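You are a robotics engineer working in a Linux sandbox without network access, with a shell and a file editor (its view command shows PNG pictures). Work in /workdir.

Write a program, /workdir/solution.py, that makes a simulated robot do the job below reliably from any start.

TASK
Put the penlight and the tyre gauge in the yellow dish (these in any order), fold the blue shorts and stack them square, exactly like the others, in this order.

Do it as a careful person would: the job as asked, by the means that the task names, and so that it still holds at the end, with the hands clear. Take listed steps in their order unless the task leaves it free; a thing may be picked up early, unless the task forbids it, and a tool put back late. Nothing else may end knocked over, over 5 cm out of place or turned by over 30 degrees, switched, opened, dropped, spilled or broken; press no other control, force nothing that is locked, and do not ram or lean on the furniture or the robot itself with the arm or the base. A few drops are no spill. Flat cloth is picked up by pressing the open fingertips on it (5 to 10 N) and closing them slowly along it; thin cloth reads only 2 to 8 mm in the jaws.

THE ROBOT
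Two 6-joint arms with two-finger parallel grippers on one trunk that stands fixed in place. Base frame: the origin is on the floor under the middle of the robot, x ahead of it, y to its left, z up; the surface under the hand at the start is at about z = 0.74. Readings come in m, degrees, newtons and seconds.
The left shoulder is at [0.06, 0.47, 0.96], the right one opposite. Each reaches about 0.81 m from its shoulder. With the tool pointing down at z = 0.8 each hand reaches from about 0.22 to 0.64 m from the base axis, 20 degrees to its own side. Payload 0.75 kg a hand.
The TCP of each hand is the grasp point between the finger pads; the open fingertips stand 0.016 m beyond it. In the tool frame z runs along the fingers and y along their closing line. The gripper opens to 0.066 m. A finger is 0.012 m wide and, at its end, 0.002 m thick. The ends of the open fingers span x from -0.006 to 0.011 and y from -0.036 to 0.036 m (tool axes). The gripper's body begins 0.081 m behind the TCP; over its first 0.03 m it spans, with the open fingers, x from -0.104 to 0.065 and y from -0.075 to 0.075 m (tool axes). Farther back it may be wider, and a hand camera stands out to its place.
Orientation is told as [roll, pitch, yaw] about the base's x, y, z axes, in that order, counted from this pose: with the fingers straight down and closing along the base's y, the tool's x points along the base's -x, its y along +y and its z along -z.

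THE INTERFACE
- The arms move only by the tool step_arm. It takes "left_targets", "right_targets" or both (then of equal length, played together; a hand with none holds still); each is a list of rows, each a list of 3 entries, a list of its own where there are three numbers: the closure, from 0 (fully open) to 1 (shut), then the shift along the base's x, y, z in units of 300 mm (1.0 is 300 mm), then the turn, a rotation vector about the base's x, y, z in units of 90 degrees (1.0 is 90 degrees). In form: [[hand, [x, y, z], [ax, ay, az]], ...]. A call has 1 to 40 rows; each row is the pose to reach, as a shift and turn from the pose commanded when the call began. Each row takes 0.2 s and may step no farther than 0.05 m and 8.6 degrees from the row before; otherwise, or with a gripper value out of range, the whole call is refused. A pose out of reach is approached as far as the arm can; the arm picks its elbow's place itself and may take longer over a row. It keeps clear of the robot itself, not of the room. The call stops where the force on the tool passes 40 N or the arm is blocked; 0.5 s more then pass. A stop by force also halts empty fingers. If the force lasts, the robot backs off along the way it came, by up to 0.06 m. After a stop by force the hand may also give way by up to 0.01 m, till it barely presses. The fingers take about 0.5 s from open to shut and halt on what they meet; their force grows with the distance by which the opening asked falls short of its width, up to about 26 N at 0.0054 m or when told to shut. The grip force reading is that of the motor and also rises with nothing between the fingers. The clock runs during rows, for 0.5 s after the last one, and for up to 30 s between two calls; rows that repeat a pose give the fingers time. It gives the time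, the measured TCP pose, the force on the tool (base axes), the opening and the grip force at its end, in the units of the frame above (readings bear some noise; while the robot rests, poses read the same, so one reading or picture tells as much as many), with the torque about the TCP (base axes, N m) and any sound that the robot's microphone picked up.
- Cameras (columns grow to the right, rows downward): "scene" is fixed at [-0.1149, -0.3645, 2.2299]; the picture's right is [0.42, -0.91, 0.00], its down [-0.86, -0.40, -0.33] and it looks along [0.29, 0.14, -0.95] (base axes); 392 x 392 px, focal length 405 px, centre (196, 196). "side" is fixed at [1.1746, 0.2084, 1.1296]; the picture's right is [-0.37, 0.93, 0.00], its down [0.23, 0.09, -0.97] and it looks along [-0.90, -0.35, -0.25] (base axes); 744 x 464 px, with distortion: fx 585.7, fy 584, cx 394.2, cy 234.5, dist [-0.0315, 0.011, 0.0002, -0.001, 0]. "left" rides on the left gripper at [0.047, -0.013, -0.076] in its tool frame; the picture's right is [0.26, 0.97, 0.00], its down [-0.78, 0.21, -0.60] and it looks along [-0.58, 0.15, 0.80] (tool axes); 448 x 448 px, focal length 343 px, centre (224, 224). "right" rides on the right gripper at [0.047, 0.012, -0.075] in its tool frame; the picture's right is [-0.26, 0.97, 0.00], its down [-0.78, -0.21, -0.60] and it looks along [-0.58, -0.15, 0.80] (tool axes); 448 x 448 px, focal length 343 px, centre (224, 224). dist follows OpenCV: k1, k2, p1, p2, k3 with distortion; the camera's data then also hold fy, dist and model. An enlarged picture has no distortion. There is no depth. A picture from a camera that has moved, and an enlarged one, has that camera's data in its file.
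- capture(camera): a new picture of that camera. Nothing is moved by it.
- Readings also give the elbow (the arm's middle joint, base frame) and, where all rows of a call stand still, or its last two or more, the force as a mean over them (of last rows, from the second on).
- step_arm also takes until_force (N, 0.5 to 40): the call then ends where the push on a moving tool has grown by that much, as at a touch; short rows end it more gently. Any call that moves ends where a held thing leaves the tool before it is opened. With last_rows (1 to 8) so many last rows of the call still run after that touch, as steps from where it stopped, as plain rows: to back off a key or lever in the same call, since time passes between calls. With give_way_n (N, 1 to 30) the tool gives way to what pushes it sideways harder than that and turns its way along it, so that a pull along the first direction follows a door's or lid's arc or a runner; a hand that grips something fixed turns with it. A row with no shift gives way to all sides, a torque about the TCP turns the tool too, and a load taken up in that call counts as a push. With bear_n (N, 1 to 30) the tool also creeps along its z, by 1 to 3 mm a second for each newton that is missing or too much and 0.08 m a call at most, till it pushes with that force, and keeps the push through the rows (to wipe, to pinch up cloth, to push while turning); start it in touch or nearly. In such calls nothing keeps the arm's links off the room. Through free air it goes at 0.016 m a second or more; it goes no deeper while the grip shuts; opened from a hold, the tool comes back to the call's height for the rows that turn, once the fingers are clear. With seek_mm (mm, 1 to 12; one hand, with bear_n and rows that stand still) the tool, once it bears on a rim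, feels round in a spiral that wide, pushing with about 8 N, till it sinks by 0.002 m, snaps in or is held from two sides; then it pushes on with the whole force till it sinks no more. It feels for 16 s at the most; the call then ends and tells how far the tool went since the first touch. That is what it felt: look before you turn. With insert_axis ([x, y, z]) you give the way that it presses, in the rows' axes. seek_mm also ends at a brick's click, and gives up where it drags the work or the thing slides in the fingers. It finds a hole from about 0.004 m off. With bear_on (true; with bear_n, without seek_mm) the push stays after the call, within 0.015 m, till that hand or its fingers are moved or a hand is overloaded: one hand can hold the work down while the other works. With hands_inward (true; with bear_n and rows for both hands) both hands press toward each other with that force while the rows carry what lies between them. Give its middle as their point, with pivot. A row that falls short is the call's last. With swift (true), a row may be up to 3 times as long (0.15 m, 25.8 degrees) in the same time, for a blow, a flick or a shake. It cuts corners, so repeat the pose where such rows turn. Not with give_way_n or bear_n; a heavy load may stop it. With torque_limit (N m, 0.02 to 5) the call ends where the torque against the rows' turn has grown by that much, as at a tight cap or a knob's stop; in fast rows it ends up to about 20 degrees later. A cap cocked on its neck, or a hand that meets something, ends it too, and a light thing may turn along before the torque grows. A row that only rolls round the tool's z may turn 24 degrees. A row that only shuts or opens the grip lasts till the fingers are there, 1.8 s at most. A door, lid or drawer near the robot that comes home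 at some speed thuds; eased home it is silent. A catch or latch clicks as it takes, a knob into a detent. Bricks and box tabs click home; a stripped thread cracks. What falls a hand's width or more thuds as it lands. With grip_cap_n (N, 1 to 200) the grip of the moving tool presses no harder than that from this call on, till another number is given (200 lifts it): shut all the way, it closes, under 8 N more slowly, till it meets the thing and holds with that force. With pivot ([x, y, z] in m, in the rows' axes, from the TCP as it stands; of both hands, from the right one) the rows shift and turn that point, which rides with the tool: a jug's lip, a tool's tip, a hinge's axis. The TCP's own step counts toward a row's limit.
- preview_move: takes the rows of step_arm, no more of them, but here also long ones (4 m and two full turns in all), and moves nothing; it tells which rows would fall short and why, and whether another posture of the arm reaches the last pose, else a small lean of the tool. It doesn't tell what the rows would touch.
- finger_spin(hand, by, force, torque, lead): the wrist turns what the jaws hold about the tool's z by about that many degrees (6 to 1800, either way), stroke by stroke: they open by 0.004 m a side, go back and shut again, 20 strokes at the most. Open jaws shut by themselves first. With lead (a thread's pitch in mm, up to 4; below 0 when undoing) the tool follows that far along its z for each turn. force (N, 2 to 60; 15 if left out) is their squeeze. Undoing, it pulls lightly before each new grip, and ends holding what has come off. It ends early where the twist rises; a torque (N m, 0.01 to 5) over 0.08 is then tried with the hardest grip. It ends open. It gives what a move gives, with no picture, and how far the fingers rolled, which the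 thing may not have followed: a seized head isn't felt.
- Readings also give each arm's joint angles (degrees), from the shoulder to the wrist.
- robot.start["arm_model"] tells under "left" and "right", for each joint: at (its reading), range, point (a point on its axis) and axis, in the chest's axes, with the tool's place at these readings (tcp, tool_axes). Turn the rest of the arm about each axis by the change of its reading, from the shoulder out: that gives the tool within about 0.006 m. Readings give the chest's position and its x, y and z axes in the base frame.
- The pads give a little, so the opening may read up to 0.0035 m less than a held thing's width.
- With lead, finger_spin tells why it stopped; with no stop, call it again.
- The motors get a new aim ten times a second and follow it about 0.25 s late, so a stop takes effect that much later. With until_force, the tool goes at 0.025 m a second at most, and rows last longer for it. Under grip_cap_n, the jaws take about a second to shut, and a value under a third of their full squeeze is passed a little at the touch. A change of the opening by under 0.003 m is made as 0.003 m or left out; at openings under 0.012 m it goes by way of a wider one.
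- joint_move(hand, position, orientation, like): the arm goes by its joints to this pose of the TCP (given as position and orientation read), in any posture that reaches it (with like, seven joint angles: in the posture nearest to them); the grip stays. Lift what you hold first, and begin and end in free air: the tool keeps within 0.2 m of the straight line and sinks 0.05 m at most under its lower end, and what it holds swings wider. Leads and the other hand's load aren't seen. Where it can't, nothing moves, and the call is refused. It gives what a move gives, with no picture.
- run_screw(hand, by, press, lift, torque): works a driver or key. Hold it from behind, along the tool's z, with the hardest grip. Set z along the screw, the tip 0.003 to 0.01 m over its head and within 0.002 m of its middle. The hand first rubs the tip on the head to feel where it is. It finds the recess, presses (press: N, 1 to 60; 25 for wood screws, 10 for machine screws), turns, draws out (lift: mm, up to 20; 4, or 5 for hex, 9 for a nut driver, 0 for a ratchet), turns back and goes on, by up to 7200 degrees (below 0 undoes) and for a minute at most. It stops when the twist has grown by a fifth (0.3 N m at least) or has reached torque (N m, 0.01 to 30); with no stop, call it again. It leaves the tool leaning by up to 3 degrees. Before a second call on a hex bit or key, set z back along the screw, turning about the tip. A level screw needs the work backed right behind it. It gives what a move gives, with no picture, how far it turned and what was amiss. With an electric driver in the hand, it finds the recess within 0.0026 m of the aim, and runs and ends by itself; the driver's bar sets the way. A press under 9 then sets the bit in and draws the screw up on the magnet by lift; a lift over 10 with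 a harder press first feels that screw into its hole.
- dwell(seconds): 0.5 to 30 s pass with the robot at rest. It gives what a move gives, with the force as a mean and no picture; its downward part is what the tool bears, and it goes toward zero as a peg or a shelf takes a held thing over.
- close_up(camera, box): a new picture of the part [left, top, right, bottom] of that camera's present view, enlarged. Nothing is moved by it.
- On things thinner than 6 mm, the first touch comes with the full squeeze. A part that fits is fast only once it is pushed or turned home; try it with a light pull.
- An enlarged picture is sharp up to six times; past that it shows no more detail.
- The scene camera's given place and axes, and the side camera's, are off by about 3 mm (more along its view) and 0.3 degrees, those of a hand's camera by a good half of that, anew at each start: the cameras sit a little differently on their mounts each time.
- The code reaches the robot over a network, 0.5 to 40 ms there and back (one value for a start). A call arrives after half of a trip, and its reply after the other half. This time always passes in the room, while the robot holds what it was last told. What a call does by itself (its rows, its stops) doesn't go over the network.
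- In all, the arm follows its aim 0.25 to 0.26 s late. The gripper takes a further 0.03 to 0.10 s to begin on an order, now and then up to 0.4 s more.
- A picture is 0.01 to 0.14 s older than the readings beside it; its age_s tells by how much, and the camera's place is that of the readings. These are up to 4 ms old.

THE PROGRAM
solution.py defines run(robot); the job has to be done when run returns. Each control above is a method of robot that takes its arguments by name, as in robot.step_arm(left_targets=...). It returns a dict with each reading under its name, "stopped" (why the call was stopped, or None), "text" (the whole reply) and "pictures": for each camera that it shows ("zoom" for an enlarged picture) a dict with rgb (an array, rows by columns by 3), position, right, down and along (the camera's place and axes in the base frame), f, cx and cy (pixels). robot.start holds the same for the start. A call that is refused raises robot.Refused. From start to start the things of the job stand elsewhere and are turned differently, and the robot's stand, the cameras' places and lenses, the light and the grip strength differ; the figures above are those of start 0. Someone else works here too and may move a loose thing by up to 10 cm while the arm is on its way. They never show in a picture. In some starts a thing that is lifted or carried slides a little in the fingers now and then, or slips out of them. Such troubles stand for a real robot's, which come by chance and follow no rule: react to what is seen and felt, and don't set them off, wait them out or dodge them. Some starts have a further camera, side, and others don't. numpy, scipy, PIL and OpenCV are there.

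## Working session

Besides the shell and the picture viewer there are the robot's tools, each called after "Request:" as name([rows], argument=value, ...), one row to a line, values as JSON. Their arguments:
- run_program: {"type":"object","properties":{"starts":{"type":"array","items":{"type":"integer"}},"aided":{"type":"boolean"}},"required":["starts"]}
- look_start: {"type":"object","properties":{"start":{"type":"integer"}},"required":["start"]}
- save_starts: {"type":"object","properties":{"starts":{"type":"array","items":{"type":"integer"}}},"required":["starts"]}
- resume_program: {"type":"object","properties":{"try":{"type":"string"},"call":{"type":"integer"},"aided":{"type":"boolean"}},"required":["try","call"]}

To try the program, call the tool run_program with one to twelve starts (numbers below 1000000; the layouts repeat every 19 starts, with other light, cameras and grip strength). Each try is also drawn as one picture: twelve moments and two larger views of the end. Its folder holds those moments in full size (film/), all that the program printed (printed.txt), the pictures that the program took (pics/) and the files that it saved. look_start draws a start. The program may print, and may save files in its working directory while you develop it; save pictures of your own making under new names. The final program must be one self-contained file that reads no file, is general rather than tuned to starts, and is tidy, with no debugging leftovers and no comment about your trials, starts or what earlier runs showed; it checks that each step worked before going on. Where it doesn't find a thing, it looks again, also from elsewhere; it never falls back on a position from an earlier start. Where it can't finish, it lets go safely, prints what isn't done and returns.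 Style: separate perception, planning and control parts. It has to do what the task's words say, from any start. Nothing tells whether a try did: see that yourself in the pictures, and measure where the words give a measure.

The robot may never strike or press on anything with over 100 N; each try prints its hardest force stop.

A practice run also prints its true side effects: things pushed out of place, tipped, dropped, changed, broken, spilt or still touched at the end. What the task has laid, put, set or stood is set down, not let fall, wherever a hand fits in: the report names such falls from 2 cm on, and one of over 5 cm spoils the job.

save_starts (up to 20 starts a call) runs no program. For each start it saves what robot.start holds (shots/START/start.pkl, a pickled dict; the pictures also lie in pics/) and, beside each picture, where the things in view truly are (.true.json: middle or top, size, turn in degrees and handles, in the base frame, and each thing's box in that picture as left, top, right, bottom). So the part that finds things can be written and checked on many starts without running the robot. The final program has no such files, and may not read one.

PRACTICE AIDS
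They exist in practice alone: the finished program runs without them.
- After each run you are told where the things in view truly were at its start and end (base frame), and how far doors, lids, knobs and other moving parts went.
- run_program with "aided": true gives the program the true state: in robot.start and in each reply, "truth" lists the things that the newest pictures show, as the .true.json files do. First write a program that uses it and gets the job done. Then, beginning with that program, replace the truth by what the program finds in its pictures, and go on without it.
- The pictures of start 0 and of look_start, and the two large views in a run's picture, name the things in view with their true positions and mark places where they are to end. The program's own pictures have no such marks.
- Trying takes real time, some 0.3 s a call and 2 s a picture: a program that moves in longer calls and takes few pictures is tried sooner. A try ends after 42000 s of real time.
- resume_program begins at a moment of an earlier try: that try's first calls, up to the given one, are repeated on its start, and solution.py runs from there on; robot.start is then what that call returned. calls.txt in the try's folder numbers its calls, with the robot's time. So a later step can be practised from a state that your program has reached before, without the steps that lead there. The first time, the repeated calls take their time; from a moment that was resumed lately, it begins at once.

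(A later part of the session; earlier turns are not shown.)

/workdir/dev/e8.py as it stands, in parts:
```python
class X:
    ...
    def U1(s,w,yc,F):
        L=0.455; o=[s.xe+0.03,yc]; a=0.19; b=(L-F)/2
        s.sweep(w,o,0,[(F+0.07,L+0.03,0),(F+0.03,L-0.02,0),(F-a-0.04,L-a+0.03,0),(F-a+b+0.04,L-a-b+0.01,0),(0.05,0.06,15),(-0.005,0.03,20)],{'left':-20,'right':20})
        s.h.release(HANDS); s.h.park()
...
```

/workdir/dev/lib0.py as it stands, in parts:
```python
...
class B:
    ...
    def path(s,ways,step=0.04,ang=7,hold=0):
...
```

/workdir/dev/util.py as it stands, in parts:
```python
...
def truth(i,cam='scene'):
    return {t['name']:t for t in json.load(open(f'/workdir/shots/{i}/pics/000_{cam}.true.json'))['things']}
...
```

```bash
cd /workdir; ls; ls dev src; wc -l src/* dev/*.py
```

```text
__pycache__
dev
pics
runs
shots
solution.py
src
start0
view
dev:
dbg.py
e1.py
e2.py
e3.py
e4.py
e5.py
e6.py
e7.py
e8.py
fake.py
ft8.py
ids.py
kin_test.py
lib0.py
mark.py
mk.sh
rows.py
show.py
util.py
wrap.py

src:
a_geometry.py
b_perception.py
c_control.py
  186 src/a_geometry.py
   63 src/b_perception.py
  202 src/c_control.py
   36 dev/dbg.py
   15 dev/e1.py
   16 dev/e2.py
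   14 dev/e3.py
   32 dev/e4.py
   28 dev/e5.py
   53 dev/e6.py
   69 dev/e7.py
   79 dev/e8.py
   26 dev/fake.py
   12 dev/ft8.py
    1 dev/ids.py
   18 dev/kin_test.py
  173 dev/lib0.py
   14 dev/mark.py
   13 dev/rows.py
   19 dev/show.py
   29 dev/util.py
    6 dev/wrap.py
 1104 total
```

```bash
cd /workdir; cat src/a_geometry.py src/b_perception.py
```

```text
"""Puts the penlight and the tyre gauge in the dish, then folds the shorts onto their pile."""
from collections import namedtuple

import cv2
import numpy as np
from scipy.spatial.transform import Rotation

# ----------------------------------------------------------------------------
# Geometry
# ----------------------------------------------------------------------------

TABLE = 0.74
HANDS = ("left", "right")
SIDE = {"left": 1.0, "right": -1.0}
SHOULDER = {"left": np.array([0.06, 0.47, 0.96]), "right": np.array([0.06, -0.47, 0.96])}
UPPER_ARM, FOREARM, WRIST = 0.306, 0.300, 0.200
FINGERTIP = 0.016
FULL_OPENING = 0.066
DOWN = np.diag([-1.0, 1.0, -1.0])
UP = np.array([0.0, 0.0, 1.0])


class Setback(Exception):
    """A step could not be done as planned."""


def unit(vector):
    vector = np.asarray(vector, float)
    return vector / max(np.linalg.norm(vector), 1e-9)


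def heading(vector):
    return float(np.degrees(np.arctan2(vector[1], vector[0])))


def direction(angle):
    return np.array([np.cos(np.radians(angle)), np.sin(np.radians(angle))])


def left_of(vector):
    return np.array([-vector[1], vector[0]])


def wrapped(angle, period=360.0):
    return (angle + period / 2) % period - period / 2


def distance(a, b):
    return float(np.linalg.norm(np.asarray(a)[:2] - np.asarray(b)[:2]))


def at(point, z):
    return np.array([point[0], point[1], z], float)


def bearing(hand, point):
    """Direction in which the arm points when it reaches for this point."""
    return heading(np.asarray(point)[:2] - SHOULDER[hand][:2])


def tool_axes(yaw, tilt=0.0, towards=0.0):
    """Tool turned by yaw, whose fingers then lean by tilt towards a heading. Takes arrays."""
    yaw, tilt, towards = np.radians(np.broadcast_arrays(yaw, tilt, towards))
    zero = np.zeros_like(yaw, float)
    lean = Rotation.from_rotvec(np.stack([tilt * np.sin(towards), -tilt * np.cos(towards), zero], -1))
    turn = Rotation.from_rotvec(np.stack([zero, zero, yaw], -1))
    return (lean * turn).as_matrix() @ DOWN


def yaw_of(axes):
    """The tool's turn about the vertical, apart from its lean."""
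    _, _, z, w = Rotation.from_matrix(axes @ DOWN).as_quat()
    return wrapped(2 * np.degrees(np.arctan2(z, w)))


def angle_between(axes, other):
    trace = np.sum(axes * other, axis=(-1, -2))
    return np.degrees(np.arccos(np.clip((trace - 1) / 2, -1, 1)))


# ----------------------------------------------------------------------------
# Planning: poses that the arms can take
# ----------------------------------------------------------------------------

Posture = namedtuple("Posture", "slack roll elbow wrist")

# Balls (x, y, z, radius in the tool frame) that enclose a gripper.
GRIPPER_BALLS = np.array([
    [0, 0, -0.01, 0.030], [0, 0, -0.05, 0.040], [0, 0.05, -0.095, 0.035], [0, -0.05, -0.095, 0.035],
    [0.04, 0, -0.095, 0.030], [-0.08, 0, -0.11, 0.040], [0, 0, -0.14, 0.050], [0, 0, -0.20, 0.050]])


def posture(hand, position, axes):
    """The arm's elbow and wrist at a tool pose, and how many degrees are left to its nearest limit."""
    wrist = np.asarray(position) - WRIST * axes[..., 2]
    offset = wrist - SHOULDER[hand]
    out, up = np.hypot(offset[..., 0], offset[..., 1]), offset[..., 2]
    stretch = np.hypot(out, up)
    cosine = (UPPER_ARM ** 2 + stretch ** 2 - FOREARM ** 2) / (2 * UPPER_ARM * stretch)
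    upper = np.arctan2(out, up) - np.arccos(np.clip(cosine, -1, 1))
    fore = np.arctan2(out - UPPER_ARM * np.sin(upper), up - UPPER_ARM * np.cos(upper))
    radial = offset * [1, 1, 0] / out[..., None]
    across = np.cross(UP, radial)
    along = radial * np.sin(fore)[..., None] + UP * np.cos(fore)[..., None]
    local = np.stack([np.cross(across, along), across, along], -2) @ axes
    bend = np.degrees(np.arccos(np.clip(local[..., 2, 2], -1, 1)))
    twist = np.degrees(np.arctan2(local[..., 1, 2], local[..., 0, 2]))
    roll = np.degrees(np.arctan2(local[..., 2, 1], -local[..., 2, 0]))
    shoulder = np.degrees(upper) - 11.3
    slack = np.min([(0.603 - stretch) / 0.002, 70 - shoulder, 175 - np.degrees(fore) + shoulder,
                    126 - bend, bend - 12, 110 - np.abs(twist), 168 - np.abs(roll)], axis=0)
    elbow = SHOULDER[hand] + UPPER_ARM * (radial * np.sin(upper)[..., None] + UP * np.cos(upper)[..., None])
    return Posture(slack, roll, elbow, wrist)


def arm_balls(hand, position, axes):
    _, _, elbow, wrist = posture(hand, position, axes)
    centres = [position + axes @ ball[:3] for ball in GRIPPER_BALLS]
    centres += [wrist + share * (elbow - wrist) for share in (0.2, 0.4, 0.6, 0.8)]
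    return np.stack(centres, -2), np.append(GRIPPER_BALLS[:, 3], [0.045] * 4)


def clearance(left_position, left_axes, right_position, right_axes):
    """Free space between the arms, for each left orientation (rows) and each right one (columns)."""
    left, radii = arm_balls("left", left_position, left_axes)
    right, _ = arm_balls("right", right_position, right_axes)
    gaps = np.linalg.norm(left[:, None, :, None] - right[None, :, None, :], axis=-1)
    return (gaps - radii[:, None] - radii).min(axis=(2, 3))


LEANS = np.array([(0, 0)] + [(tilt, towards) for tilt in range(5, 100, 5) for towards in range(0, 360, 15)], float)


def carry_options(hand, position, yaw, lean=(0.0, 0.0), before=None):
    """Orientations that reach a position in free air, with their costs."""
    turns = np.repeat([0.0, -15, 15, -35, 35], len(LEANS))
    leans = np.tile(LEANS, (5, 1))
    axes = tool_axes(yaw + turns, leans[:, 0], leans[:, 1])
    wanted = tool_axes(yaw, *lean)
    cost = angle_between(axes, wanted) + 0.5 * np.abs(turns)
    if before is not None:
        cost += 0.25 * angle_between(axes, before)
    slack = posture(hand, position, axes).slack
    cost += 2.0 * np.clip(7 - slack, 0, None)
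    usable = (slack > 1) & (lowest_body_height(position, axes) > TABLE + 0.012)
    return axes[usable], cost[usable]


def lowest_body_height(position, axes):
    corners = np.array([[x, y, -0.081] for x, y in ((-0.104, 0.03), (-0.104, -0.03), (0.065, 0), (0, 0.075), (0, -0.075))])
    return np.asarray(position)[..., 2] + (axes[..., 2, :] @ corners.T).min(axis=-1)


def pinch_options(hand, point, line, freedom, later_turn=0.0):
    """Orientations with level fingertips on a point, closing within freedom of a line, with their costs."""
    turns, flips, tilts = (grid.ravel() for grid in np.meshgrid(
        np.arange(-freedom, freedom + 1, 5.0), (0.0, 180.0), np.arange(-48, 49, 4.0)))
    yaws = line - 90 + turns + flips
    axes = tool_axes(yaws, tilts, yaws)
    tcp = np.asarray(point) - FINGERTIP * axes[..., 2]
    slack = np.min([posture(hand, tcp + rise * UP, axes).slack for rise in (-0.02, 0.07)], axis=0)
    cost = np.abs(turns) + 0.5 * np.abs(tilts) + 0.05 * np.abs(wrapped(yaws - bearing(hand, point)))
    cost += 1.5 * np.clip(8 - slack, 0, None)
    usable = (slack > 1) & (lowest_body_height(tcp, axes) > point[2] + 0.012)
    usable &= np.abs(posture(hand, tcp, axes).roll - later_turn) < 165
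    return axes[usable], cost[usable]


def choose_orientations(positions, options, gap=0.02):
    """The cheapest orientation for each hand, such that the arms keep apart."""
    for hand, (axes, _) in options.items():
        if not len(axes):
            raise Setback(f"the {hand} hand does not reach {np.round(positions[hand], 2)}")
    if len(options) == 1:
        return {hand: axes[np.argmin(cost)] for hand, (axes, cost) in options.items()}
    for stride in (1, 4, 16):
        best = {hand: np.argsort(cost)[:60 * stride:stride] for hand, (_, cost) in options.items()}
        left, right = (options[hand][0][best[hand]] for hand in HANDS)
        free = clearance(positions["left"], left, positions["right"], right)
        cost = options["left"][1][best["left"]][:, None] + options["right"][1][best["right"]]
        cost = cost + 400 * np.clip(2 * gap - free, 0, None) + np.where(free > gap, 0, np.inf)
        if np.isfinite(cost.min()):
            row, column = np.unravel_index(np.argmin(cost), cost.shape)
            return {"left": left[row], "right": right[column]}
    raise Setback("the hands would meet")


# ----------------------------------------------------------------------------
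# Perception
# ----------------------------------------------------------------------------

def project(picture, points):
    """Pixels (column, row) of points in the base frame, and their depths."""
    offset = np.asarray(points, float) - picture["position"]
    depth = offset @ picture["along"]
    scale = picture["f"] / np.maximum(depth, 1e-3)
    return np.stack([picture["cx"] + scale * (offset @ picture["right"]),
                     picture["cy"] + scale * (offset @ picture["down"])], -1), depth


class TopView:
    """A picture laid out on a level plane; columns run along x and rows along y."""

    def __init__(self, picture, centre, half, z=TABLE, cell=0.002):
        self.cell, self.z = cell, z
        self.origin = np.asarray(centre, float)[:2] - half
        steps = np.arange(int(2 * half / cell) + 1) * cell
        xs, ys = np.meshgrid(self.origin[0] + steps, self.origin[1] + steps)
        self.points = np.stack([xs, ys], -1)
        pixels, depth = project(picture, np.stack([xs, ys, np.full_like(xs, z)], -1))
        pixels = (pixels - 0.5).astype(np.float32)
        rows, columns = picture["rgb"].shape[:2]
        self.seen = (depth > 0.02) & (pixels >= 0).all(-1) & (pixels <= (columns - 1, rows - 1)).all(-1)
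        self.rgb = cv2.remap(picture["rgb"].astype(np.float32), pixels, None, cv2.INTER_LINEAR) * self.seen[..., None]

    def world(self, pixels):
        return self.origin + np.asarray(pixels, float) * self.cell

    def pixels(self, points):
        return (np.asarray(points, float)[..., :2] - self.origin) / self.cell

    def sample(self, image, points):
        columns, rows = np.moveaxis(np.clip(np.rint(self.pixels(points)).astype(int), 0, len(image) - 1), -1, 0)
        return image[rows, columns]

    def blue(self):
        red, _, blue = np.moveaxis(cv2.GaussianBlur(self.rgb, (0, 0), 0.8), -1, 0)
        return (blue - red > 0.16 * (blue + 10)) & self.seen


class Cameras:
    def __init__(self, robot):
        self.robot = robot
        self.scene = robot.start.get("pictures", {}).get("scene") or self.picture("scene")

    def picture(self, camera):
        return self.robot.capture(camera=camera)["pictures"][camera]

    def enlarged(self, point, half):
        """An enlarged scene picture of the surroundings of a point."""
        centre, depth = project(self.scene, point)
        size = np.array(self.scene["rgb"].shape[1::-1])
        reach = min(half * self.scene["f"] / depth, size.min() // 2)
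        centre = np.clip(centre, reach, size - reach)
        box = [int(value) for value in (*(centre - reach), *(centre + reach))]
        return self.robot.close_up(camera="scene", box=box)["pictures"]["zoom"]

    def top_view(self, centre, half, z=TABLE, cell=0.002):
        return TopView(self.enlarged(at(centre, z), half), centre, half, z, cell)
```

```bash
cd /workdir; cat src/c_control.py; cat dev/e8.py
```

```text
# ----------------------------------------------------------------------------
# Control
# ----------------------------------------------------------------------------

Goal = namedtuple("Goal", "position axes closure", defaults=(None, None, None))
ROW_STEP, ROW_TURN = 0.048, 8.0
SHUT = 1.0


def closure_for(opening):
    return float(np.clip(1 - opening / FULL_OPENING, 0, 1))


class Arms:
    """Moves the arms through absolute poses and keeps track of what they were told."""

    def __init__(self, robot):
        self.robot = robot
        self.readings = robot.start if "left_position" in robot.start else robot.dwell(seconds=0.5)
        self.aim = {hand: Goal(self.position(hand), self.axes(hand), closure_for(self.opening(hand))) for hand in HANDS}

    def position(self, hand):
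        return np.array(self.readings[hand + "_position"])

    def axes(self, hand):
        return Rotation.from_euler("xyz", self.readings[hand + "_orientation"], degrees=True).as_matrix() @ DOWN

    def force(self, hand):
        return np.array(self.readings[hand + "_contact_force"])

    def opening(self, hand):
        return self.readings[hand + "_opening"]

    def grip_force(self, hand):
        return self.readings[hand + "_grip_force"]

    def error(self, hand):
        return self.position(hand) - self.aim[hand].position

    def move(self, *waypoints, step=ROW_STEP, hold=0, **options):
        """Goes through waypoints, each a Goal per hand. Tells whether the last was reached."""
        hands = [hand for hand in HANDS if any(hand in waypoint for waypoint in waypoints)]
        rows = [{hand: self.aim[hand] for hand in hands}]
        for waypoint in waypoints:
            rows += self._rows_between(rows[-1], waypoint, step)
        rows = rows[1:] + rows[-1:] * hold
        return all(self._play(rows[first:first + 40], options) for first in range(0, len(rows), 40))

    @staticmethod
    def _rows_between(start, waypoint, step):
        end = {hand: Goal(*(old if new is None else new for old, new in zip(goal, waypoint.get(hand, Goal()))))
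               for hand, goal in start.items()}
        shift = {hand: np.asarray(end[hand].position) - start[hand].position for hand in start}
        turn = {hand: Rotation.from_matrix(end[hand].axes @ start[hand].axes.T).as_rotvec() for hand in start}
        count = max(int(np.ceil(max(np.linalg.norm(shift[hand]) / step,
                                    np.degrees(np.linalg.norm(turn[hand])) / ROW_TURN, 1))) for hand in start)
        return [{hand: Goal(goal.position + share * shift[hand],
                            Rotation.from_rotvec(share * turn[hand]).as_matrix() @ goal.axes,
                            goal.closure + share * (end[hand].closure - goal.closure))
                 for hand, goal in start.items()} for share in np.arange(1, count + 1) / count]

    def _play(self, rows, options):
        targets = {}
        for hand in rows[0]:
            origin = self.aim[hand]
            targets[hand + "_targets"] = [
                [float(np.clip(row[hand].closure, 0, 1)), ((row[hand].position - origin.position) / 0.3).tolist(),
                 (Rotation.from_matrix(row[hand].axes @ origin.axes.T).as_rotvec() / (np.pi / 2)).tolist()]
                for row in rows]
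        self.readings = self.robot.step_arm(**targets, **options)
        reached = not self.readings["stopped"] and "out of reach" not in self.readings["text"]
        for hand, goal in rows[-1].items():
            self.aim[hand] = goal if reached else Goal(self.position(hand), self.axes(hand), goal.closure)
        return reached

    def carry(self, *places, **options):
        """Goes through places, each a (position, yaw[, lean]) per hand, leaning the tool as the reach demands."""
        waypoints, before = [], {hand: self.aim[hand].axes for hand in HANDS}
        for place in places:
            positions = {hand: np.array(wish[0], float) for hand, wish in place.items()}
            axes = choose_orientations(positions, {
                hand: carry_options(hand, positions[hand], *wish[1:], before=before[hand]) for hand, wish in place.items()})
            before.update(axes)
            waypoints.append({hand: Goal(positions[hand], axes[hand]) for hand in place})
        return self.move(*waypoints, **options)

    def shift(self, offsets, closure=None, **options):
        return self.move({hand: Goal(self.aim[hand].position + offset, None, closure)
                          for hand, offset in offsets.items()}, **options)

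    def set_closure(self, hands, *closures, **options):
        return self.move(*({hand: Goal(closure=closure) for hand in hands} for closure in closures), **options)


Pinch = namedtuple("Pinch", "point line opening freedom", defaults=(0.045, 40))


class ClothHands:
    """Pinches cloth up from a surface, holds it and lets it go."""

    PRESS = 11.0
    HOVER = 0.04

    def __init__(self, arms):
        self.arms = arms
        self.yaw_offset = {}

    def hover(self, pinches, later_turn=0.0):
        """Brings the open fingers over the points and gives the tool positions at which they touch."""
        arms = self.arms
        axes = choose_orientations({hand: pinch.point + FINGERTIP * UP for hand, pinch in pinches.items()}, {
            hand: pinch_options(hand, pinch.point, pinch.line, pinch.freedom, later_turn) for hand, pinch in pinches.items()})
        touch = {hand: pinch.point - FINGERTIP * axes[hand][:, 2] for hand, pinch in pinches.items()}
        self.travel({hand: Goal(touch[hand] + self.HOVER * UP, axes[hand], closure_for(pinch.opening))
                     for hand, pinch in pinches.items()})
        for hand, pinch in pinches.items():
            self.yaw_offset[hand] = wrapped(yaw_of(axes[hand]) - pinch.line)
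        return touch

    def travel(self, goals, height=TABLE + 0.16):
        """Takes empty hands to poses near the table by way of free air."""
        arms, waypoints = self.arms, [{}, {}, {}, {}]
        for hand, goal in goals.items():
            start = arms.aim[hand]
            far = distance(start.position, goal.position) > 0.06
            rise = max(start.position[2], height if far else goal.position[2])
            end = at(goal.position, goal.position[2] + (0.05 if far else 0))
            first, last = yaw_of(start.axes), yaw_of(goal.axes)
            first_roll, last_roll = (posture(hand, pose.position, pose.axes).roll for pose in (start, goal))
            turn = wrapped(last - first)
            turn += 360 * np.round((bearing(hand, end) - bearing(hand, start.position) - (last_roll - first_roll) - turn) / 360)
            for waypoint, share in zip(waypoints, (1 / 3, 2 / 3)):
                position = start.position + share * (end - start.position)
                position[2] = max(position[2], rise - share * max(0, rise - height))
                lean = (1 - share) * start.axes[:, 2] + share * goal.axes[:, 2]
                wish = (first + share * turn, (np.degrees(np.arctan2(np.linalg.norm(lean[:2]), -lean[2])), heading(lean)))
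                axes = choose_orientations({hand: position}, {hand: carry_options(hand, position, *wish)})[hand]
                waypoint[hand] = Goal(position, axes, goal.closure)
            waypoints[2][hand] = Goal(end, goal.axes, goal.closure)
            waypoints[3][hand] = goal
        near = all(distance(arms.aim[hand].position, goal.position) <= 0.06
                   and angle_between(arms.aim[hand].axes, goal.axes) < 60 for hand, goal in goals.items())
        return arms.move(*waypoints[3 if near else 0:])

    def press(self, touch):
        """Presses the fingertips on the cloth."""
        arms = self.arms
        stiffness = {hand: np.interp(distance(point, SHOULDER[hand]), [0.35, 0.5, 0.7], [1800, 1200, 550])
                     for hand, point in touch.items()}
        aim = {hand: point - arms.error(hand) * [0.7, 0.7, 0] - self.PRESS / stiffness[hand] * UP
               for hand, point in touch.items()}
        arms.move({hand: Goal(aim[hand] + 0.018 * UP) for hand in aim}, {hand: Goal(aim[hand]) for hand in aim}, step=0.02)
        for _ in range(3):
            missing = {hand: self.PRESS + 1 - arms.force(hand)[2] for hand in aim}
            if max(missing.values()) < 4:
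                break
            arms.shift({hand: -np.clip(missing[hand] / stiffness[hand], 0, 0.015) * UP for hand in aim})

    def gather(self, touch):
        """Shuts the pressed fingers and tells which hands hold cloth."""
        arms = self.arms
        if not arms.set_closure(touch, SHUT):
            arms.set_closure(touch, SHUT)
        arms.move({hand: Goal(point + 0.025 * UP) for hand, point in touch.items()}, step=0.02)
        self.tighten(touch)
        return {hand for hand in touch if self.holds(hand)}

    def pinch(self, pinches, later_turn=0.0):
        touch = self.hover(pinches, later_turn)
        self.press(touch)
        return len(self.gather(touch)) == len(pinches)

    def holds(self, hand):
        return 0.001 < self.arms.opening(hand) < 0.025

    def tighten(self, hands):
        weak = [hand for hand in hands if self.holds(hand) and self.arms.grip_force(hand) < 15]
        if weak:
            self.arms.set_closure(weak, 0.9, SHUT)

    def span(self):
        return float(np.linalg.norm(self.arms.position("left") - self.arms.position("right")))

    def stretch(self, longest, pull=7.5):
        """Moves the hands apart until the cloth is taut, and gives the span."""
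        arms = self.arms
        while self.span() < longest:
            apart = unit(arms.position("left") - arms.position("right"))
            if (arms.force("right") - arms.force("left")) @ apart / 2 > pull:
                break
            if not arms.shift({hand: 0.012 * SIDE[hand] * apart for hand in HANDS}):
                break
        return self.span()

    def release(self, hands, opening=0.045):
        arms = self.arms
        arms.set_closure(hands, closure_for(opening))
        arms.move({hand: Goal(arms.aim[hand].position - 0.06 * arms.aim[hand].axes[:, 2] + 0.02 * UP) for hand in hands})

    def park(self, hands=HANDS):
        self.travel({hand: Goal(np.array([0.24, 0.45 * SIDE[hand], 1.0]), tool_axes(0.0)) for hand in hands})
class X:
    def __init__(s,r):
        s.r=r; s.a=Arms(r); s.h=ClothHands(s.a); s.c=Cameras(r)
        d=r.truth['yellow dish inside']['top']; s.xe=d[0]-0.085; s.dish=d
        s.me=IDS[round(s.c.scene['f'],1)]
    def U0(s):
        a,h,r=s.a,s.h,s.r; A,B,C,D,N=r.cloth(); t=r.truth['blue shorts']['centre']; s.ty=t[1]
        p=at(D[:2]+0.012*unit((t-D)[:2]),0.747)
        h.park(['right']); h.pinch({'left':Pinch(p,90,0.045,10)})
        a.carry({'left':([D[0],D[1]-0.03,1.1],0)}); h.tighten(['left'])
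        a.carry({'left':([0.5,0.25,1.39],-25,(60,-25))})
        xs=max(0.34,s.xe+0.05); y0=0.47-np.sqrt(0.63**2-(xs-0.06)**2); y1=0.17 if t[1]>0.2 else 0.1
        def W(p,d,t): return {'left':(p,bearing('left',p)+d,(t,bearing('left',p)))}
        for k,d in enumerate([15,60,-40,-100,15,160]):
            a.carry(W([xs,y0,1.37],d,85),hold=3)
            a.carry(W([xs,y0+0.02,1.27],d,60),W([xs+0.01,y1,1.025],d,0))
            p=s.c.enlarged(np.array([0.45,0.0,0.75]),0.36); A,B,C,D,N=r.cloth(); c=cover(p,C)
            log('TRY',k,d,'C-hand',C-a.position('left'),'cover',round(c,2))
            if c>0.46 or C[2]>0.78 or distance(C,SHOULDER['right'])>0.72 or C[0]<s.xe+0.03: continue
            v=unit((N-C)[:2]); n=left_of(v); n*=np.sign(n@(B-C)[:2])
            if not h.pinch({'right':Pinch(at(C[:2]+0.012*v+0.006*n,0.744),heading(v))}): h.release(['right']); h.park(['right']); continue
            a.carry({'left':([0.45,0.15,1.25],-20),'right':([0.45,-0.15,1.25],20)}); h.tighten(HANDS)
            w=h.stretch(0.4); s.c.picture('scene'); A,B,C,D,N=r.cloth(); log('SPAN',w)
            if max(A[2],B[2])<0.86 and C[2]>1.17: return w/2
            a.set_closure(['right'],0.3); h.park(['right'])
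        raise Setback('no C')
    def sweep(s,w,o,phi,pts,yaw,**k):
        "o: origin, phi: heading of the trailing cloth, pts: (along, height, tilt)"
        u=direction(phi); n=left_of(u)
        return s.a.carry(*[{h:(at(np.array(o)+x*u+SIDE[h]*w*n,TABLE+z),yaw[h]+phi,(t,phi)) for h in HANDS} for x,z,t in pts],**k)
    def U1(s,w,yc,F):
        L=0.455; o=[s.xe+0.03,yc]; a=0.19; b=(L-F)/2
        s.sweep(w,o,0,[(F+0.07,L+0.03,0),(F+0.03,L-0.02,0),(F-a-0.04,L-a+0.03,0),(F-a+b+0.04,L-a-b+0.01,0),(0.05,0.06,15),(-0.005,0.03,20)],{'left':-20,'right':20})
        s.h.release(HANDS); s.h.park()
    def gap(s,yc):
        v=s.c.top_view([s.xe+0.2,yc],0.33,0.745); m=v.blue(); A,B,C,D,N=s.r.cloth()
        u=unit(((A+B)/2-N)[:2]); n=left_of(u); M=(A+B)[:2]/2; out=[]
        for d in np.arange(0.06,-0.14,-0.005):
            ts=np.arange(-0.12,0.12,0.002); row=v.sample(m,M+d*u+ts[:,None]*n); i=np.flatnonzero(row)
            if len(i)>2 and np.diff(i).max()>1:
                k=np.argmax(np.diff(i)); out.append((d,(ts[i[k]]+ts[i[k+1]])/2,ts[i[k+1]]-ts[i[k]]))
        out=np.array(out).reshape(-1,3); log('GAP',[(int(d*1000),int(t*1000),int(g*1000)) for d,t,g in out[::2]])
        ok=out[out[:,2]<0.07]
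        if len(ok)<5: return M-0.02*u,u,0.0
        ok=ok[4:]; k=np.argmax(ok[:,2]<0.047) if (ok[:,2]<0.047).any() else 0
        return M+ok[k,0]*u+ok[k,1]*n,u,ok[k,2],M+ok[0,0]*u+ok[0,1]*n
    def hems(s,yc):
        a,h=s.a,s.h; p,u,g,*q=s.gap(yc)
        if g>0.022:
            t=h.hover({'right':Pinch(at(p,0.744),heading(u)+90,0.066)},-90); s.c.picture('right'); h.press(t)
            a.set_closure(['right'],closure_for(0.066-g+0.008)); a.move({'right':Goal(t['right']+0.05*UP)}); p=q[0]
        t=h.hover({'right':Pinch(at(p,0.744),heading(u)+90,0.06)},-90); s.c.picture('right'); h.press(t); h.gather(t)
    def U2(s,yc,tent):
        a,h=s.a,s.h; s.c.top_view([s.xe+0.2,yc],0.33); A,B,C,D,N=s.r.cloth(); u=unit(((A+B)/2-N)[:2])
        neck={'left':Pinch(at(N[:2]+0.015*u,0.744),heading(u)+90)}
        if tent:
            h.pinch(neck,-90); a.carry({'left':([N[0]-0.03,N[1],0.82],0)},{'left':([0.21,N[1],0.9],0)}); s.hems(yc)
        else:
            s.hems(yc); a.shift({'right':np.array([0.03,-0.03,0.02])}); h.pinch(neck,-90)
        s.c.picture('scene'); yaw={k:h.yaw_offset[k] for k in HANDS}
        mid=np.array([max(0.45,s.xe+0.2),yc])
        for phi,w,z in ((75,0.17,0.2),(40,0.185,0.32),(0,0.19,0.33)): s.sweep(w,mid,phi,[(0,z,0)],yaw) if False else None
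        a.carry(*[{k:(at(mid+SIDE[k]*w*left_of(direction(phi)),TABLE+z),yaw[k]+phi) for k in HANDS} for phi,w,z in ((65,0.17,0.2),(35,0.185,0.32),(0,0.19,0.33))])
        h.tighten(HANDS); w=h.stretch(0.46)/2; s.c.picture('side'); log('SPAN2',2*w)
        s.sweep(w,[s.xe+0.05,yc],0,[(0.33,0.31,0),(0.30,0.26,0),(0.04,0.06,15),(0,0.028,20)],yaw)
        h.release(HANDS); h.park(); s.c.top_view([s.xe+0.19,yc],0.3)
    def U4(s,yc):
        a,h=s.a,s.h; A,B,C,D,N=s.r.cloth(); n=unit(((C+D)/2-N)[:2]); u=-left_of(n)
        p=N[:2]+0.272*u+0.125*n
        h.pinch({'right':Pinch(at(p,0.748),heading(u)+180,0.05,25)},-90); y=h.yaw_offset['right']
        a.carry({'right':(at(p,1.07),y+heading(u)+180)},hold=2); s.c.picture('side'); s.c.top_view(p,0.3)
        pile=s.r.truth.get('folded blue shorts') or {'centre':[s.xe+0.35,s.dish[1]],'yaw':-90}
        phi=pile['yaw']+90; u=direction(phi); o=np.array(pile['centre'][:2])-0.13*u+0.03*left_of(u)
        a.carry(*[{'right':(at(o+x*u,0.772+z),y+phi,(t,phi))} for x,z,t in ((0.1,0.31,0),(0.28,0.30,0),(0.26,0.25,0),(0.04,0.06,15),(0,0.03,20))])
        h.release(['right']); s.h.travel({'right':Goal(np.array([0.25,-0.1,1.0]),tool_axes(40.))}); s.c.top_view(o+0.13*u,0.27)
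def main(r):
    s=X(r); w=s.U0(); tent=s.me in (12,15,7,9,10)
    yc=0.08 if s.dish[1]>-0.35 or s.me==9 else -0.02 if s.ty>0.3 else -0.07
    s.U1(w,yc,0.36 if tent else 0.28); s.U2(yc,tent); s.U4(yc)
```

```bash
cd /workdir/dev; cat dbg.py wrap.py mk.sh fake.py ft8.py rows.py util.py ids.py; ls ../runs
```

```text
import time,pickle
np.set_printoptions(precision=3,suppress=True,linewidth=200)
LOG=open('log.txt','w',buffering=1); T0=time.time()
def log(*a): print(*a,file=LOG)
class Spy:
    "robot wrapper that keeps the truth"
    def __init__(s,r): s._r=r; s.start=r.start; s.Refused=r.Refused; s.truth={}; s.keep(r.start); s.n=0
    def keep(s,r):
        for t in sorted(r.get('truth') or [],key=lambda t:t.get('centre',[0,0,0])[2]): s.truth[t['name']]=t
    def __getattr__(s,n):
        def f(**k):
            r=getattr(s._r,n)(**k); s.n+=1
            if n in('capture','close_up'):
                s.keep(r); t=next((t for t in r.get('truth') or [] if t['name']=='blue shorts'),None)
                log(f'#{s.n} {n} {k.get("camera")}',*(('cloth',t['own_corners'],'neck',t['neck'],'open',t['lies_open'],'top',t['top_z']) if t else ()))
            return r
        return f
    def cloth(s):
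        t=s.truth['blue shorts']; return (*np.array(t['own_corners']),np.array(t['neck']))
_play=Arms._play
def play(s,rows,options):
    import sys
    ok=_play(s,rows,options); f=sys._getframe(1); names=[]
    while f and len(names)<2:
        if f.f_code.co_name not in('<genexpr>','move','shift','carry','set_closure','play'): names.append(f.f_code.co_name)
        f=f.f_back
    o=f"#{s.robot.n} [{s.readings['clock']:.1f} rt{time.time()-T0:.0f}] {'<'.join(names)}"
    for h in rows[0]: o+=f" | {h[0]} {s.position(h)} e{np.round((s.position(h)-rows[-1][h].position)*1000).astype(int)} F{np.round(s.force(h)).astype(int)} o{s.opening(h)} g{s.grip_force(h):.0f} y{yaw_of(s.axes(h)):.0f} t{np.degrees(np.arccos(-s.axes(h)[2,2])):.0f}"
    log(o)
    for l in s.readings['text'].split('\n'):
        if not l.startswith(('clock','left_','right_','chest','left joints','right joints','stops so far')): log('    >>',l.replace('out of reach, approached as far as the arm can','OOR')[:130])
    return ok
Arms._play=play
def cover(p,P,r=0.04):
    v=TopView(p,P,r,P[2]); return v.blue()[np.linalg.norm(v.points-P[:2],axis=-1)<r].mean()

def run(robot):
    import traceback
    try: main(Spy(robot))
    except Exception as e:
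        log(traceback.format_exc()); print('ERR',repr(e)[:100])
#!/bin/bash
cd /workdir; cat src/a_geometry.py src/b_perception.py src/c_control.py dev/dbg.py dev/ids.py dev/$1 dev/wrap.py > solution.py; python3 -m py_compile solution.py
# kinematic stand-in for the robot: checks that solution.py's rows are legal and reachable
import sys,copy,json,os
sys.path.insert(0,'/workdir/dev'); from util import load,truth,pic
os.makedirs('/tmp/fk',exist_ok=True); os.chdir('/tmp/fk')
exec(open('/workdir/solution.py').read())
class Fake:
    class Refused(Exception): pass
    def __init__(s,i):
        s.start=load(i); s.T=list({**truth(i,'side'),**truth(i)}.values()); s.start['truth']=s.T; s.r=dict(s.start); s.t=0
        s.c={h:(np.array(s.r[h+'_position']),Rotation.from_euler('xyz',s.r[h+'_orientation'],degrees=True).as_matrix()@DOWN) for h in HANDS}
    def step_arm(s,**k):
        c0=dict(s.c); n=len(k.get('left_targets') or k['right_targets']); assert n<=40; worst={}
        for i in range(n):
            for h in HANDS:
                if h+'_targets' not in k: continue
                g,d,w=k[h+'_targets'][i]; p=c0[h][0]+0.3*np.array(d); R=Rotation.from_rotvec(np.array(w)*np.pi/2).as_matrix()@c0[h][1]
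                assert np.linalg.norm(p-s.c[h][0])<0.0501 and angle_between(R,s.c[h][1])<8.6
                s.c[h]=(p,R); worst[h]=min(worst.get(h,99),float(posture(h,p,R).slack))
                s.r[h+'_opening']=max(0.003,0.066*(1-g)); s.r[h+'_grip_force']=25.; s.r[h+'_position']=p; s.r[h+'_orientation']=Rotation.from_matrix(R@DOWN).as_euler('xyz',degrees=True); s.r[h+'_contact_force']=[0,-10*SIDE[h],12]
            worst['gap']=min(worst.get('gap',99),1000*float(clearance(s.c['left'][0],s.c['left'][1][None],s.c['right'][0],s.c['right'][1][None])[0,0]))
        s.t+=0.2*n+0.5; bad={a:round(b) for a,b in worst.items() if b<0}
        return {**s.r,'clock':s.t,'stopped':None,'text':f'BAD {bad}' if bad else 'clock'}
    def capture(s,camera): return {'pictures':s.start['pictures'],'truth':s.T}
    def close_up(s,**k): return {'pictures':{'zoom':s.start['pictures']['scene']},'truth':s.T}
    def put(s,A,B,C,D,N):
        t=next(t for t in s.T if t['name']=='blue shorts'); t['own_corners']=[list(x) for x in (A,B,C,D)]; t['neck']=list(N)
exec(open('/workdir/dev/fake.py').read())
cover=lambda p,C:0.2
for i in (12,2,1,7):
    f=Fake(i); r=Spy(f); s=X(r); log('=====',i); yc={1:0.08,7:-0.07}.get(i,-0.02); xe=s.xe
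    cap=f.close_up
    def cu(**k): f.put([.4,0,.74],[.4,-.2,.74],[.47,.07,.75],[.36,.17,1.],[.42,.15,.83]); return cap()
    def cp(camera): f.put([.4,0,.74],[.4,-.2,.74],[.47,.07,1.25],[.36,.17,1.],[.42,.15,.83]); return {'pictures':f.start['pictures'],'truth':f.T}
    f.close_up=cu; f.capture=cp; w=s.U0(); f.close_up=cap; del f.capture
    tent=i in(12,7); F=0.36 if tent else 0.28
    s.U1(0.165,yc,F); G=xe+.03+(0.25 if tent else F)
    f.put([G,yc+.25,.74],[G,yc-.25,.74],[xe+.03,yc-.17,.74],[xe+.03,yc+.17,.74],[xe+.03,yc,.74]); s.U2(yc,tent)
    f.put([xe+.3,yc-.23,.74],[xe+.3,yc-.23,.74],[xe+.24,yc+.22,.74],[xe+.24,yc+.22,.74],[xe+.05,yc+.22,.74]); s.U4(yc)
import sys,glob,os
from util import *
# rows.py RUN size [pat] [first:last] : one row per start
run=sys.argv[1]; S=int(sys.argv[2]); pat=sys.argv[3] if len(sys.argv)>3 else '*zoom'; sl=sys.argv[4] if len(sys.argv)>4 else ':'
rows=[]
for d in [d for r in run.split(',') for d in sorted(glob.glob(f'/workdir/runs/{r}' if 'start' in r else f'/workdir/runs/{r}*'))]:
    fs=eval('[f for f in sorted(glob.glob(d+f"/pics/{pat}.png")) if not os.path.basename(f).startswith("000")]['+sl+']'); r=[]
    for f in fs:
        i=np.array(Image.open(f).convert('RGB')); k=S/max(i.shape[:2]); i=cv2.resize(i,None,fx=k,fy=k,interpolation=cv2.INTER_AREA if k<1 else cv2.INTER_CUBIC)
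        i=np.clip(i*(245/max(np.percentile(i,98),120)),0,255).astype(np.uint8)
        cv2.putText(i,os.path.basename(d).replace('start','')+' '+os.path.basename(f)[:3],(3,14),0,0.5,(255,0,0),1); r.append(i)
    if r: rows.append(r)
n=max(map(len,rows)); save(grid([i for r in rows for i in r+[r[0]*0]*(n-len(r))],n),'a')
import pickle,json,numpy as np,cv2
from PIL import Image
def load(i): return pickle.load(open(f'/workdir/shots/{i}/start.pkl','rb'))
def truth(i,cam='scene'):
    return {t['name']:t for t in json.load(open(f'/workdir/shots/{i}/pics/000_{cam}.true.json'))['things']}
def project(p,P):
    d=np.asarray(P,float)-np.asarray(p['position'])
    z=d@np.asarray(p['along']); x=d@np.asarray(p['right'])/z; y=d@np.asarray(p['down'])/z
    if p.get('dist') is not None:
        k1,k2,p1,p2,k3=p['dist']; r=x*x+y*y; k=1+k1*r+k2*r*r+k3*r**3
        x,y=x*k+2*p1*x*y+p2*(r+2*x*x),y*k+p1*(r+2*y*y)+2*p2*x*y
    return np.stack([p['cx']+p['f']*x,p['cy']+p.get('fy',p['f'])*y],-1)
def ortho(p,x0=0.1,x1=1.1,y0=-1.0,y1=0.8,res=0.004,z=0.74):
    xs=np.arange(x1,x0,-res);ys=np.arange(y1,y0,-res)
    X,Y=np.meshgrid(xs,ys,indexing='ij')
    uv=project(p,np.stack([X,Y,np.full_like(X,z)],-1)).astype(np.float32)-0.5
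    return cv2.remap(p['rgb'],uv[...,0],uv[...,1],cv2.INTER_CUBIC)
def grid(ims,n):
    H=max(i.shape[0] for i in ims);W=max(i.shape[1] for i in ims)
    ims=[np.pad(i,((0,H-i.shape[0]),(0,W-i.shape[1]),(0,0))) for i in ims]
    while len(ims)%n: ims.append(ims[0]*0)
    return np.vstack([np.hstack(ims[r*n:r*n+n]) for r in range(len(ims)//n)])
def save(im,name): Image.fromarray(im).save(f'/workdir/view/{name}.png')
def pic(path):
    p=json.load(open(path[:-4]+'.json')); p={k:(np.array(v) if isinstance(v,list) else v) for k,v in p.items()}
    p['rgb']=np.array(Image.open(path).convert('RGB')); return p
def back(p,uv,z):
    uv=np.asarray(uv,float); d=p['along']+((uv[...,0:1]-p['cx'])/p['f'])*p['right']+((uv[...,1:2]-p['cy'])/p['f'])*p['down']
    return p['position']+d*((z-p['position'][2])/d[...,2:3])
IDS={405.3: 0, 307.9: 1, 344.2: 2, 273.0: 3, 291.2: 4, 346.9: 5, 303.9: 6, 283.8: 7, 267.1: 8, 300.0: 9, 302.7: 10, 312.3: 11, 274.3: 12, 330.0: 13, 273.8: 14, 272.1: 15, 279.9: 16, 412.6: 17, 278.9: 18}
002_start1
003_start1
004_start12
004_start16
004_start2
004_start7
005_start12
006_start12
007_start1
007_start10
007_start12
007_start15
007_start16
007_start2
007_start4
007_start7
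007_start8
007_start9
008_start1
008_start12
008_start15
008_start16
008_start2
008_start4
008_start7
008_start9
009_start0
009_start1
009_start12
009_start15
009_start16
009_start2
009_start4
009_start9
010_start1
010_start12
010_start15
010_start16
010_start2
010_start4
010_start7
010_start9
```

View /workdir/start0/pics/000_scene.png

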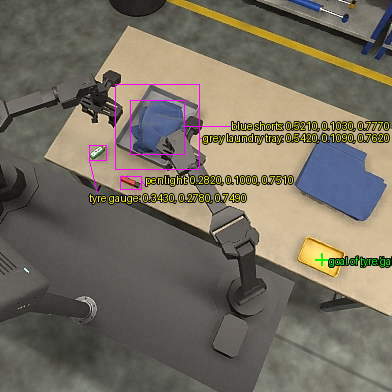

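```bash
cd /workdir/dev; python3 - <<'E'
import re
s=open('e8.py').read()
s=s.replace("s.U1(w,yc,0.36 if tent else 0.28)","s.U1(w,yc,min(0.36 if tent else 0.28,0.60-s.xe))")
s=s.replace("[(F+0.07,L+0.03,0),(F+0.03,L-0.02,0)","[(F+0.05,L+0.02,0),(F+0.02,L-0.02,0)")
open('e8.py','w').write(s)
s=open('ft8.py').read()
s=s.replace("F=0.36 if tent else 0.28","F=min(0.36 if tent else 0.28,0.60-xe)")
open('ft8.py','w').write(s)
E
./mk.sh e8.py; python3 ft8.py; grep -n "BAD\|=====" /tmp/fk/log.txt
python3 - <<'E'
import sys; sys.path.insert(0,'/workdir/dev')
from util import *
for i in range(19):
    t={**truth(i,'scene')}
    try: t={**truth(i,'side'),**t}
    except: pass
    d=t['yellow dish inside']['top']; p=t.get('folded blue shorts'); tr=t.get('grey laundry tray')
    print(i,'xe %.3f'%(d[0]-.085),'dish',np.round(d[:2],2),'pile',p and (np.round(p['centre'][:2],2),round(p['yaw']+90)),'tray',tr and (np.round(tr['centre'][:2],2),round(tr['yaw'])))
E
```

```text
1:===== 12
42:    >> BAD {'right': -11}
45:    >> BAD {'right': -4}
60:===== 2
117:===== 1
174:===== 7
0 xe 0.235 dish [ 0.32 -0.67] pile None tray (array([0.54, 0.11]), -1)
1 xe 0.185 dish [ 0.27 -0.32] pile (array([ 0.52, -0.27]), -5) tray (array([0.53, 0.51]), -3)
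2 xe 0.335 dish [ 0.42 -0.37] pile None tray (array([0.66, 0.42]), -2)
3 xe 0.185 dish [ 0.27 -0.52] pile None tray (array([0.51, 0.26]), 10)
4 xe 0.285 dish [ 0.37 -0.42] pile None tray None
5 xe 0.185 dish [ 0.27 -0.42] pile (array([ 0.5 , -0.31]), 25) tray (array([0.49, 0.47]), 1)
6 xe 0.185 dish [ 0.27 -0.52] pile None tray (array([0.48, 0.27]), 1)
7 xe 0.285 dish [ 0.37 -0.52] pile None tray (array([0.62, 0.3 ]), -12)
8 xe 0.335 dish [ 0.42 -0.37] pile None tray None
9 xe 0.185 dish [ 0.27 -0.42] pile None tray (array([0.5 , 0.48]), -9)
10 xe 0.285 dish [ 0.37 -0.52] pile None tray (array([0.58, 0.37]), -7)
11 xe 0.185 dish [ 0.27 -0.57] pile None tray (array([0.52, 0.31]), -9)
12 xe 0.235 dish [ 0.32 -0.47] pile None tray (array([0.58, 0.4 ]), -14)
13 xe 0.335 dish [ 0.42 -0.37] pile None tray None
14 xe 0.235 dish [ 0.32 -0.57] pile None tray (array([0.5 , 0.21]), 19)
15 xe 0.285 dish [ 0.37 -0.42] pile None tray (array([0.61, 0.47]), 1)
16 xe 0.235 dish [ 0.32 -0.47] pile None tray (array([0.57, 0.33]), 23)
17 xe 0.235 dish [ 0.32 -0.57] pile None tray (array([0.56, 0.23]), 2)
18 xe 0.185 dish [ 0.27 -0.62] pile None tray (array([0.47, 0.27]), -6)<string>:480: RuntimeWarning: invalid value encountered in arccos
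```

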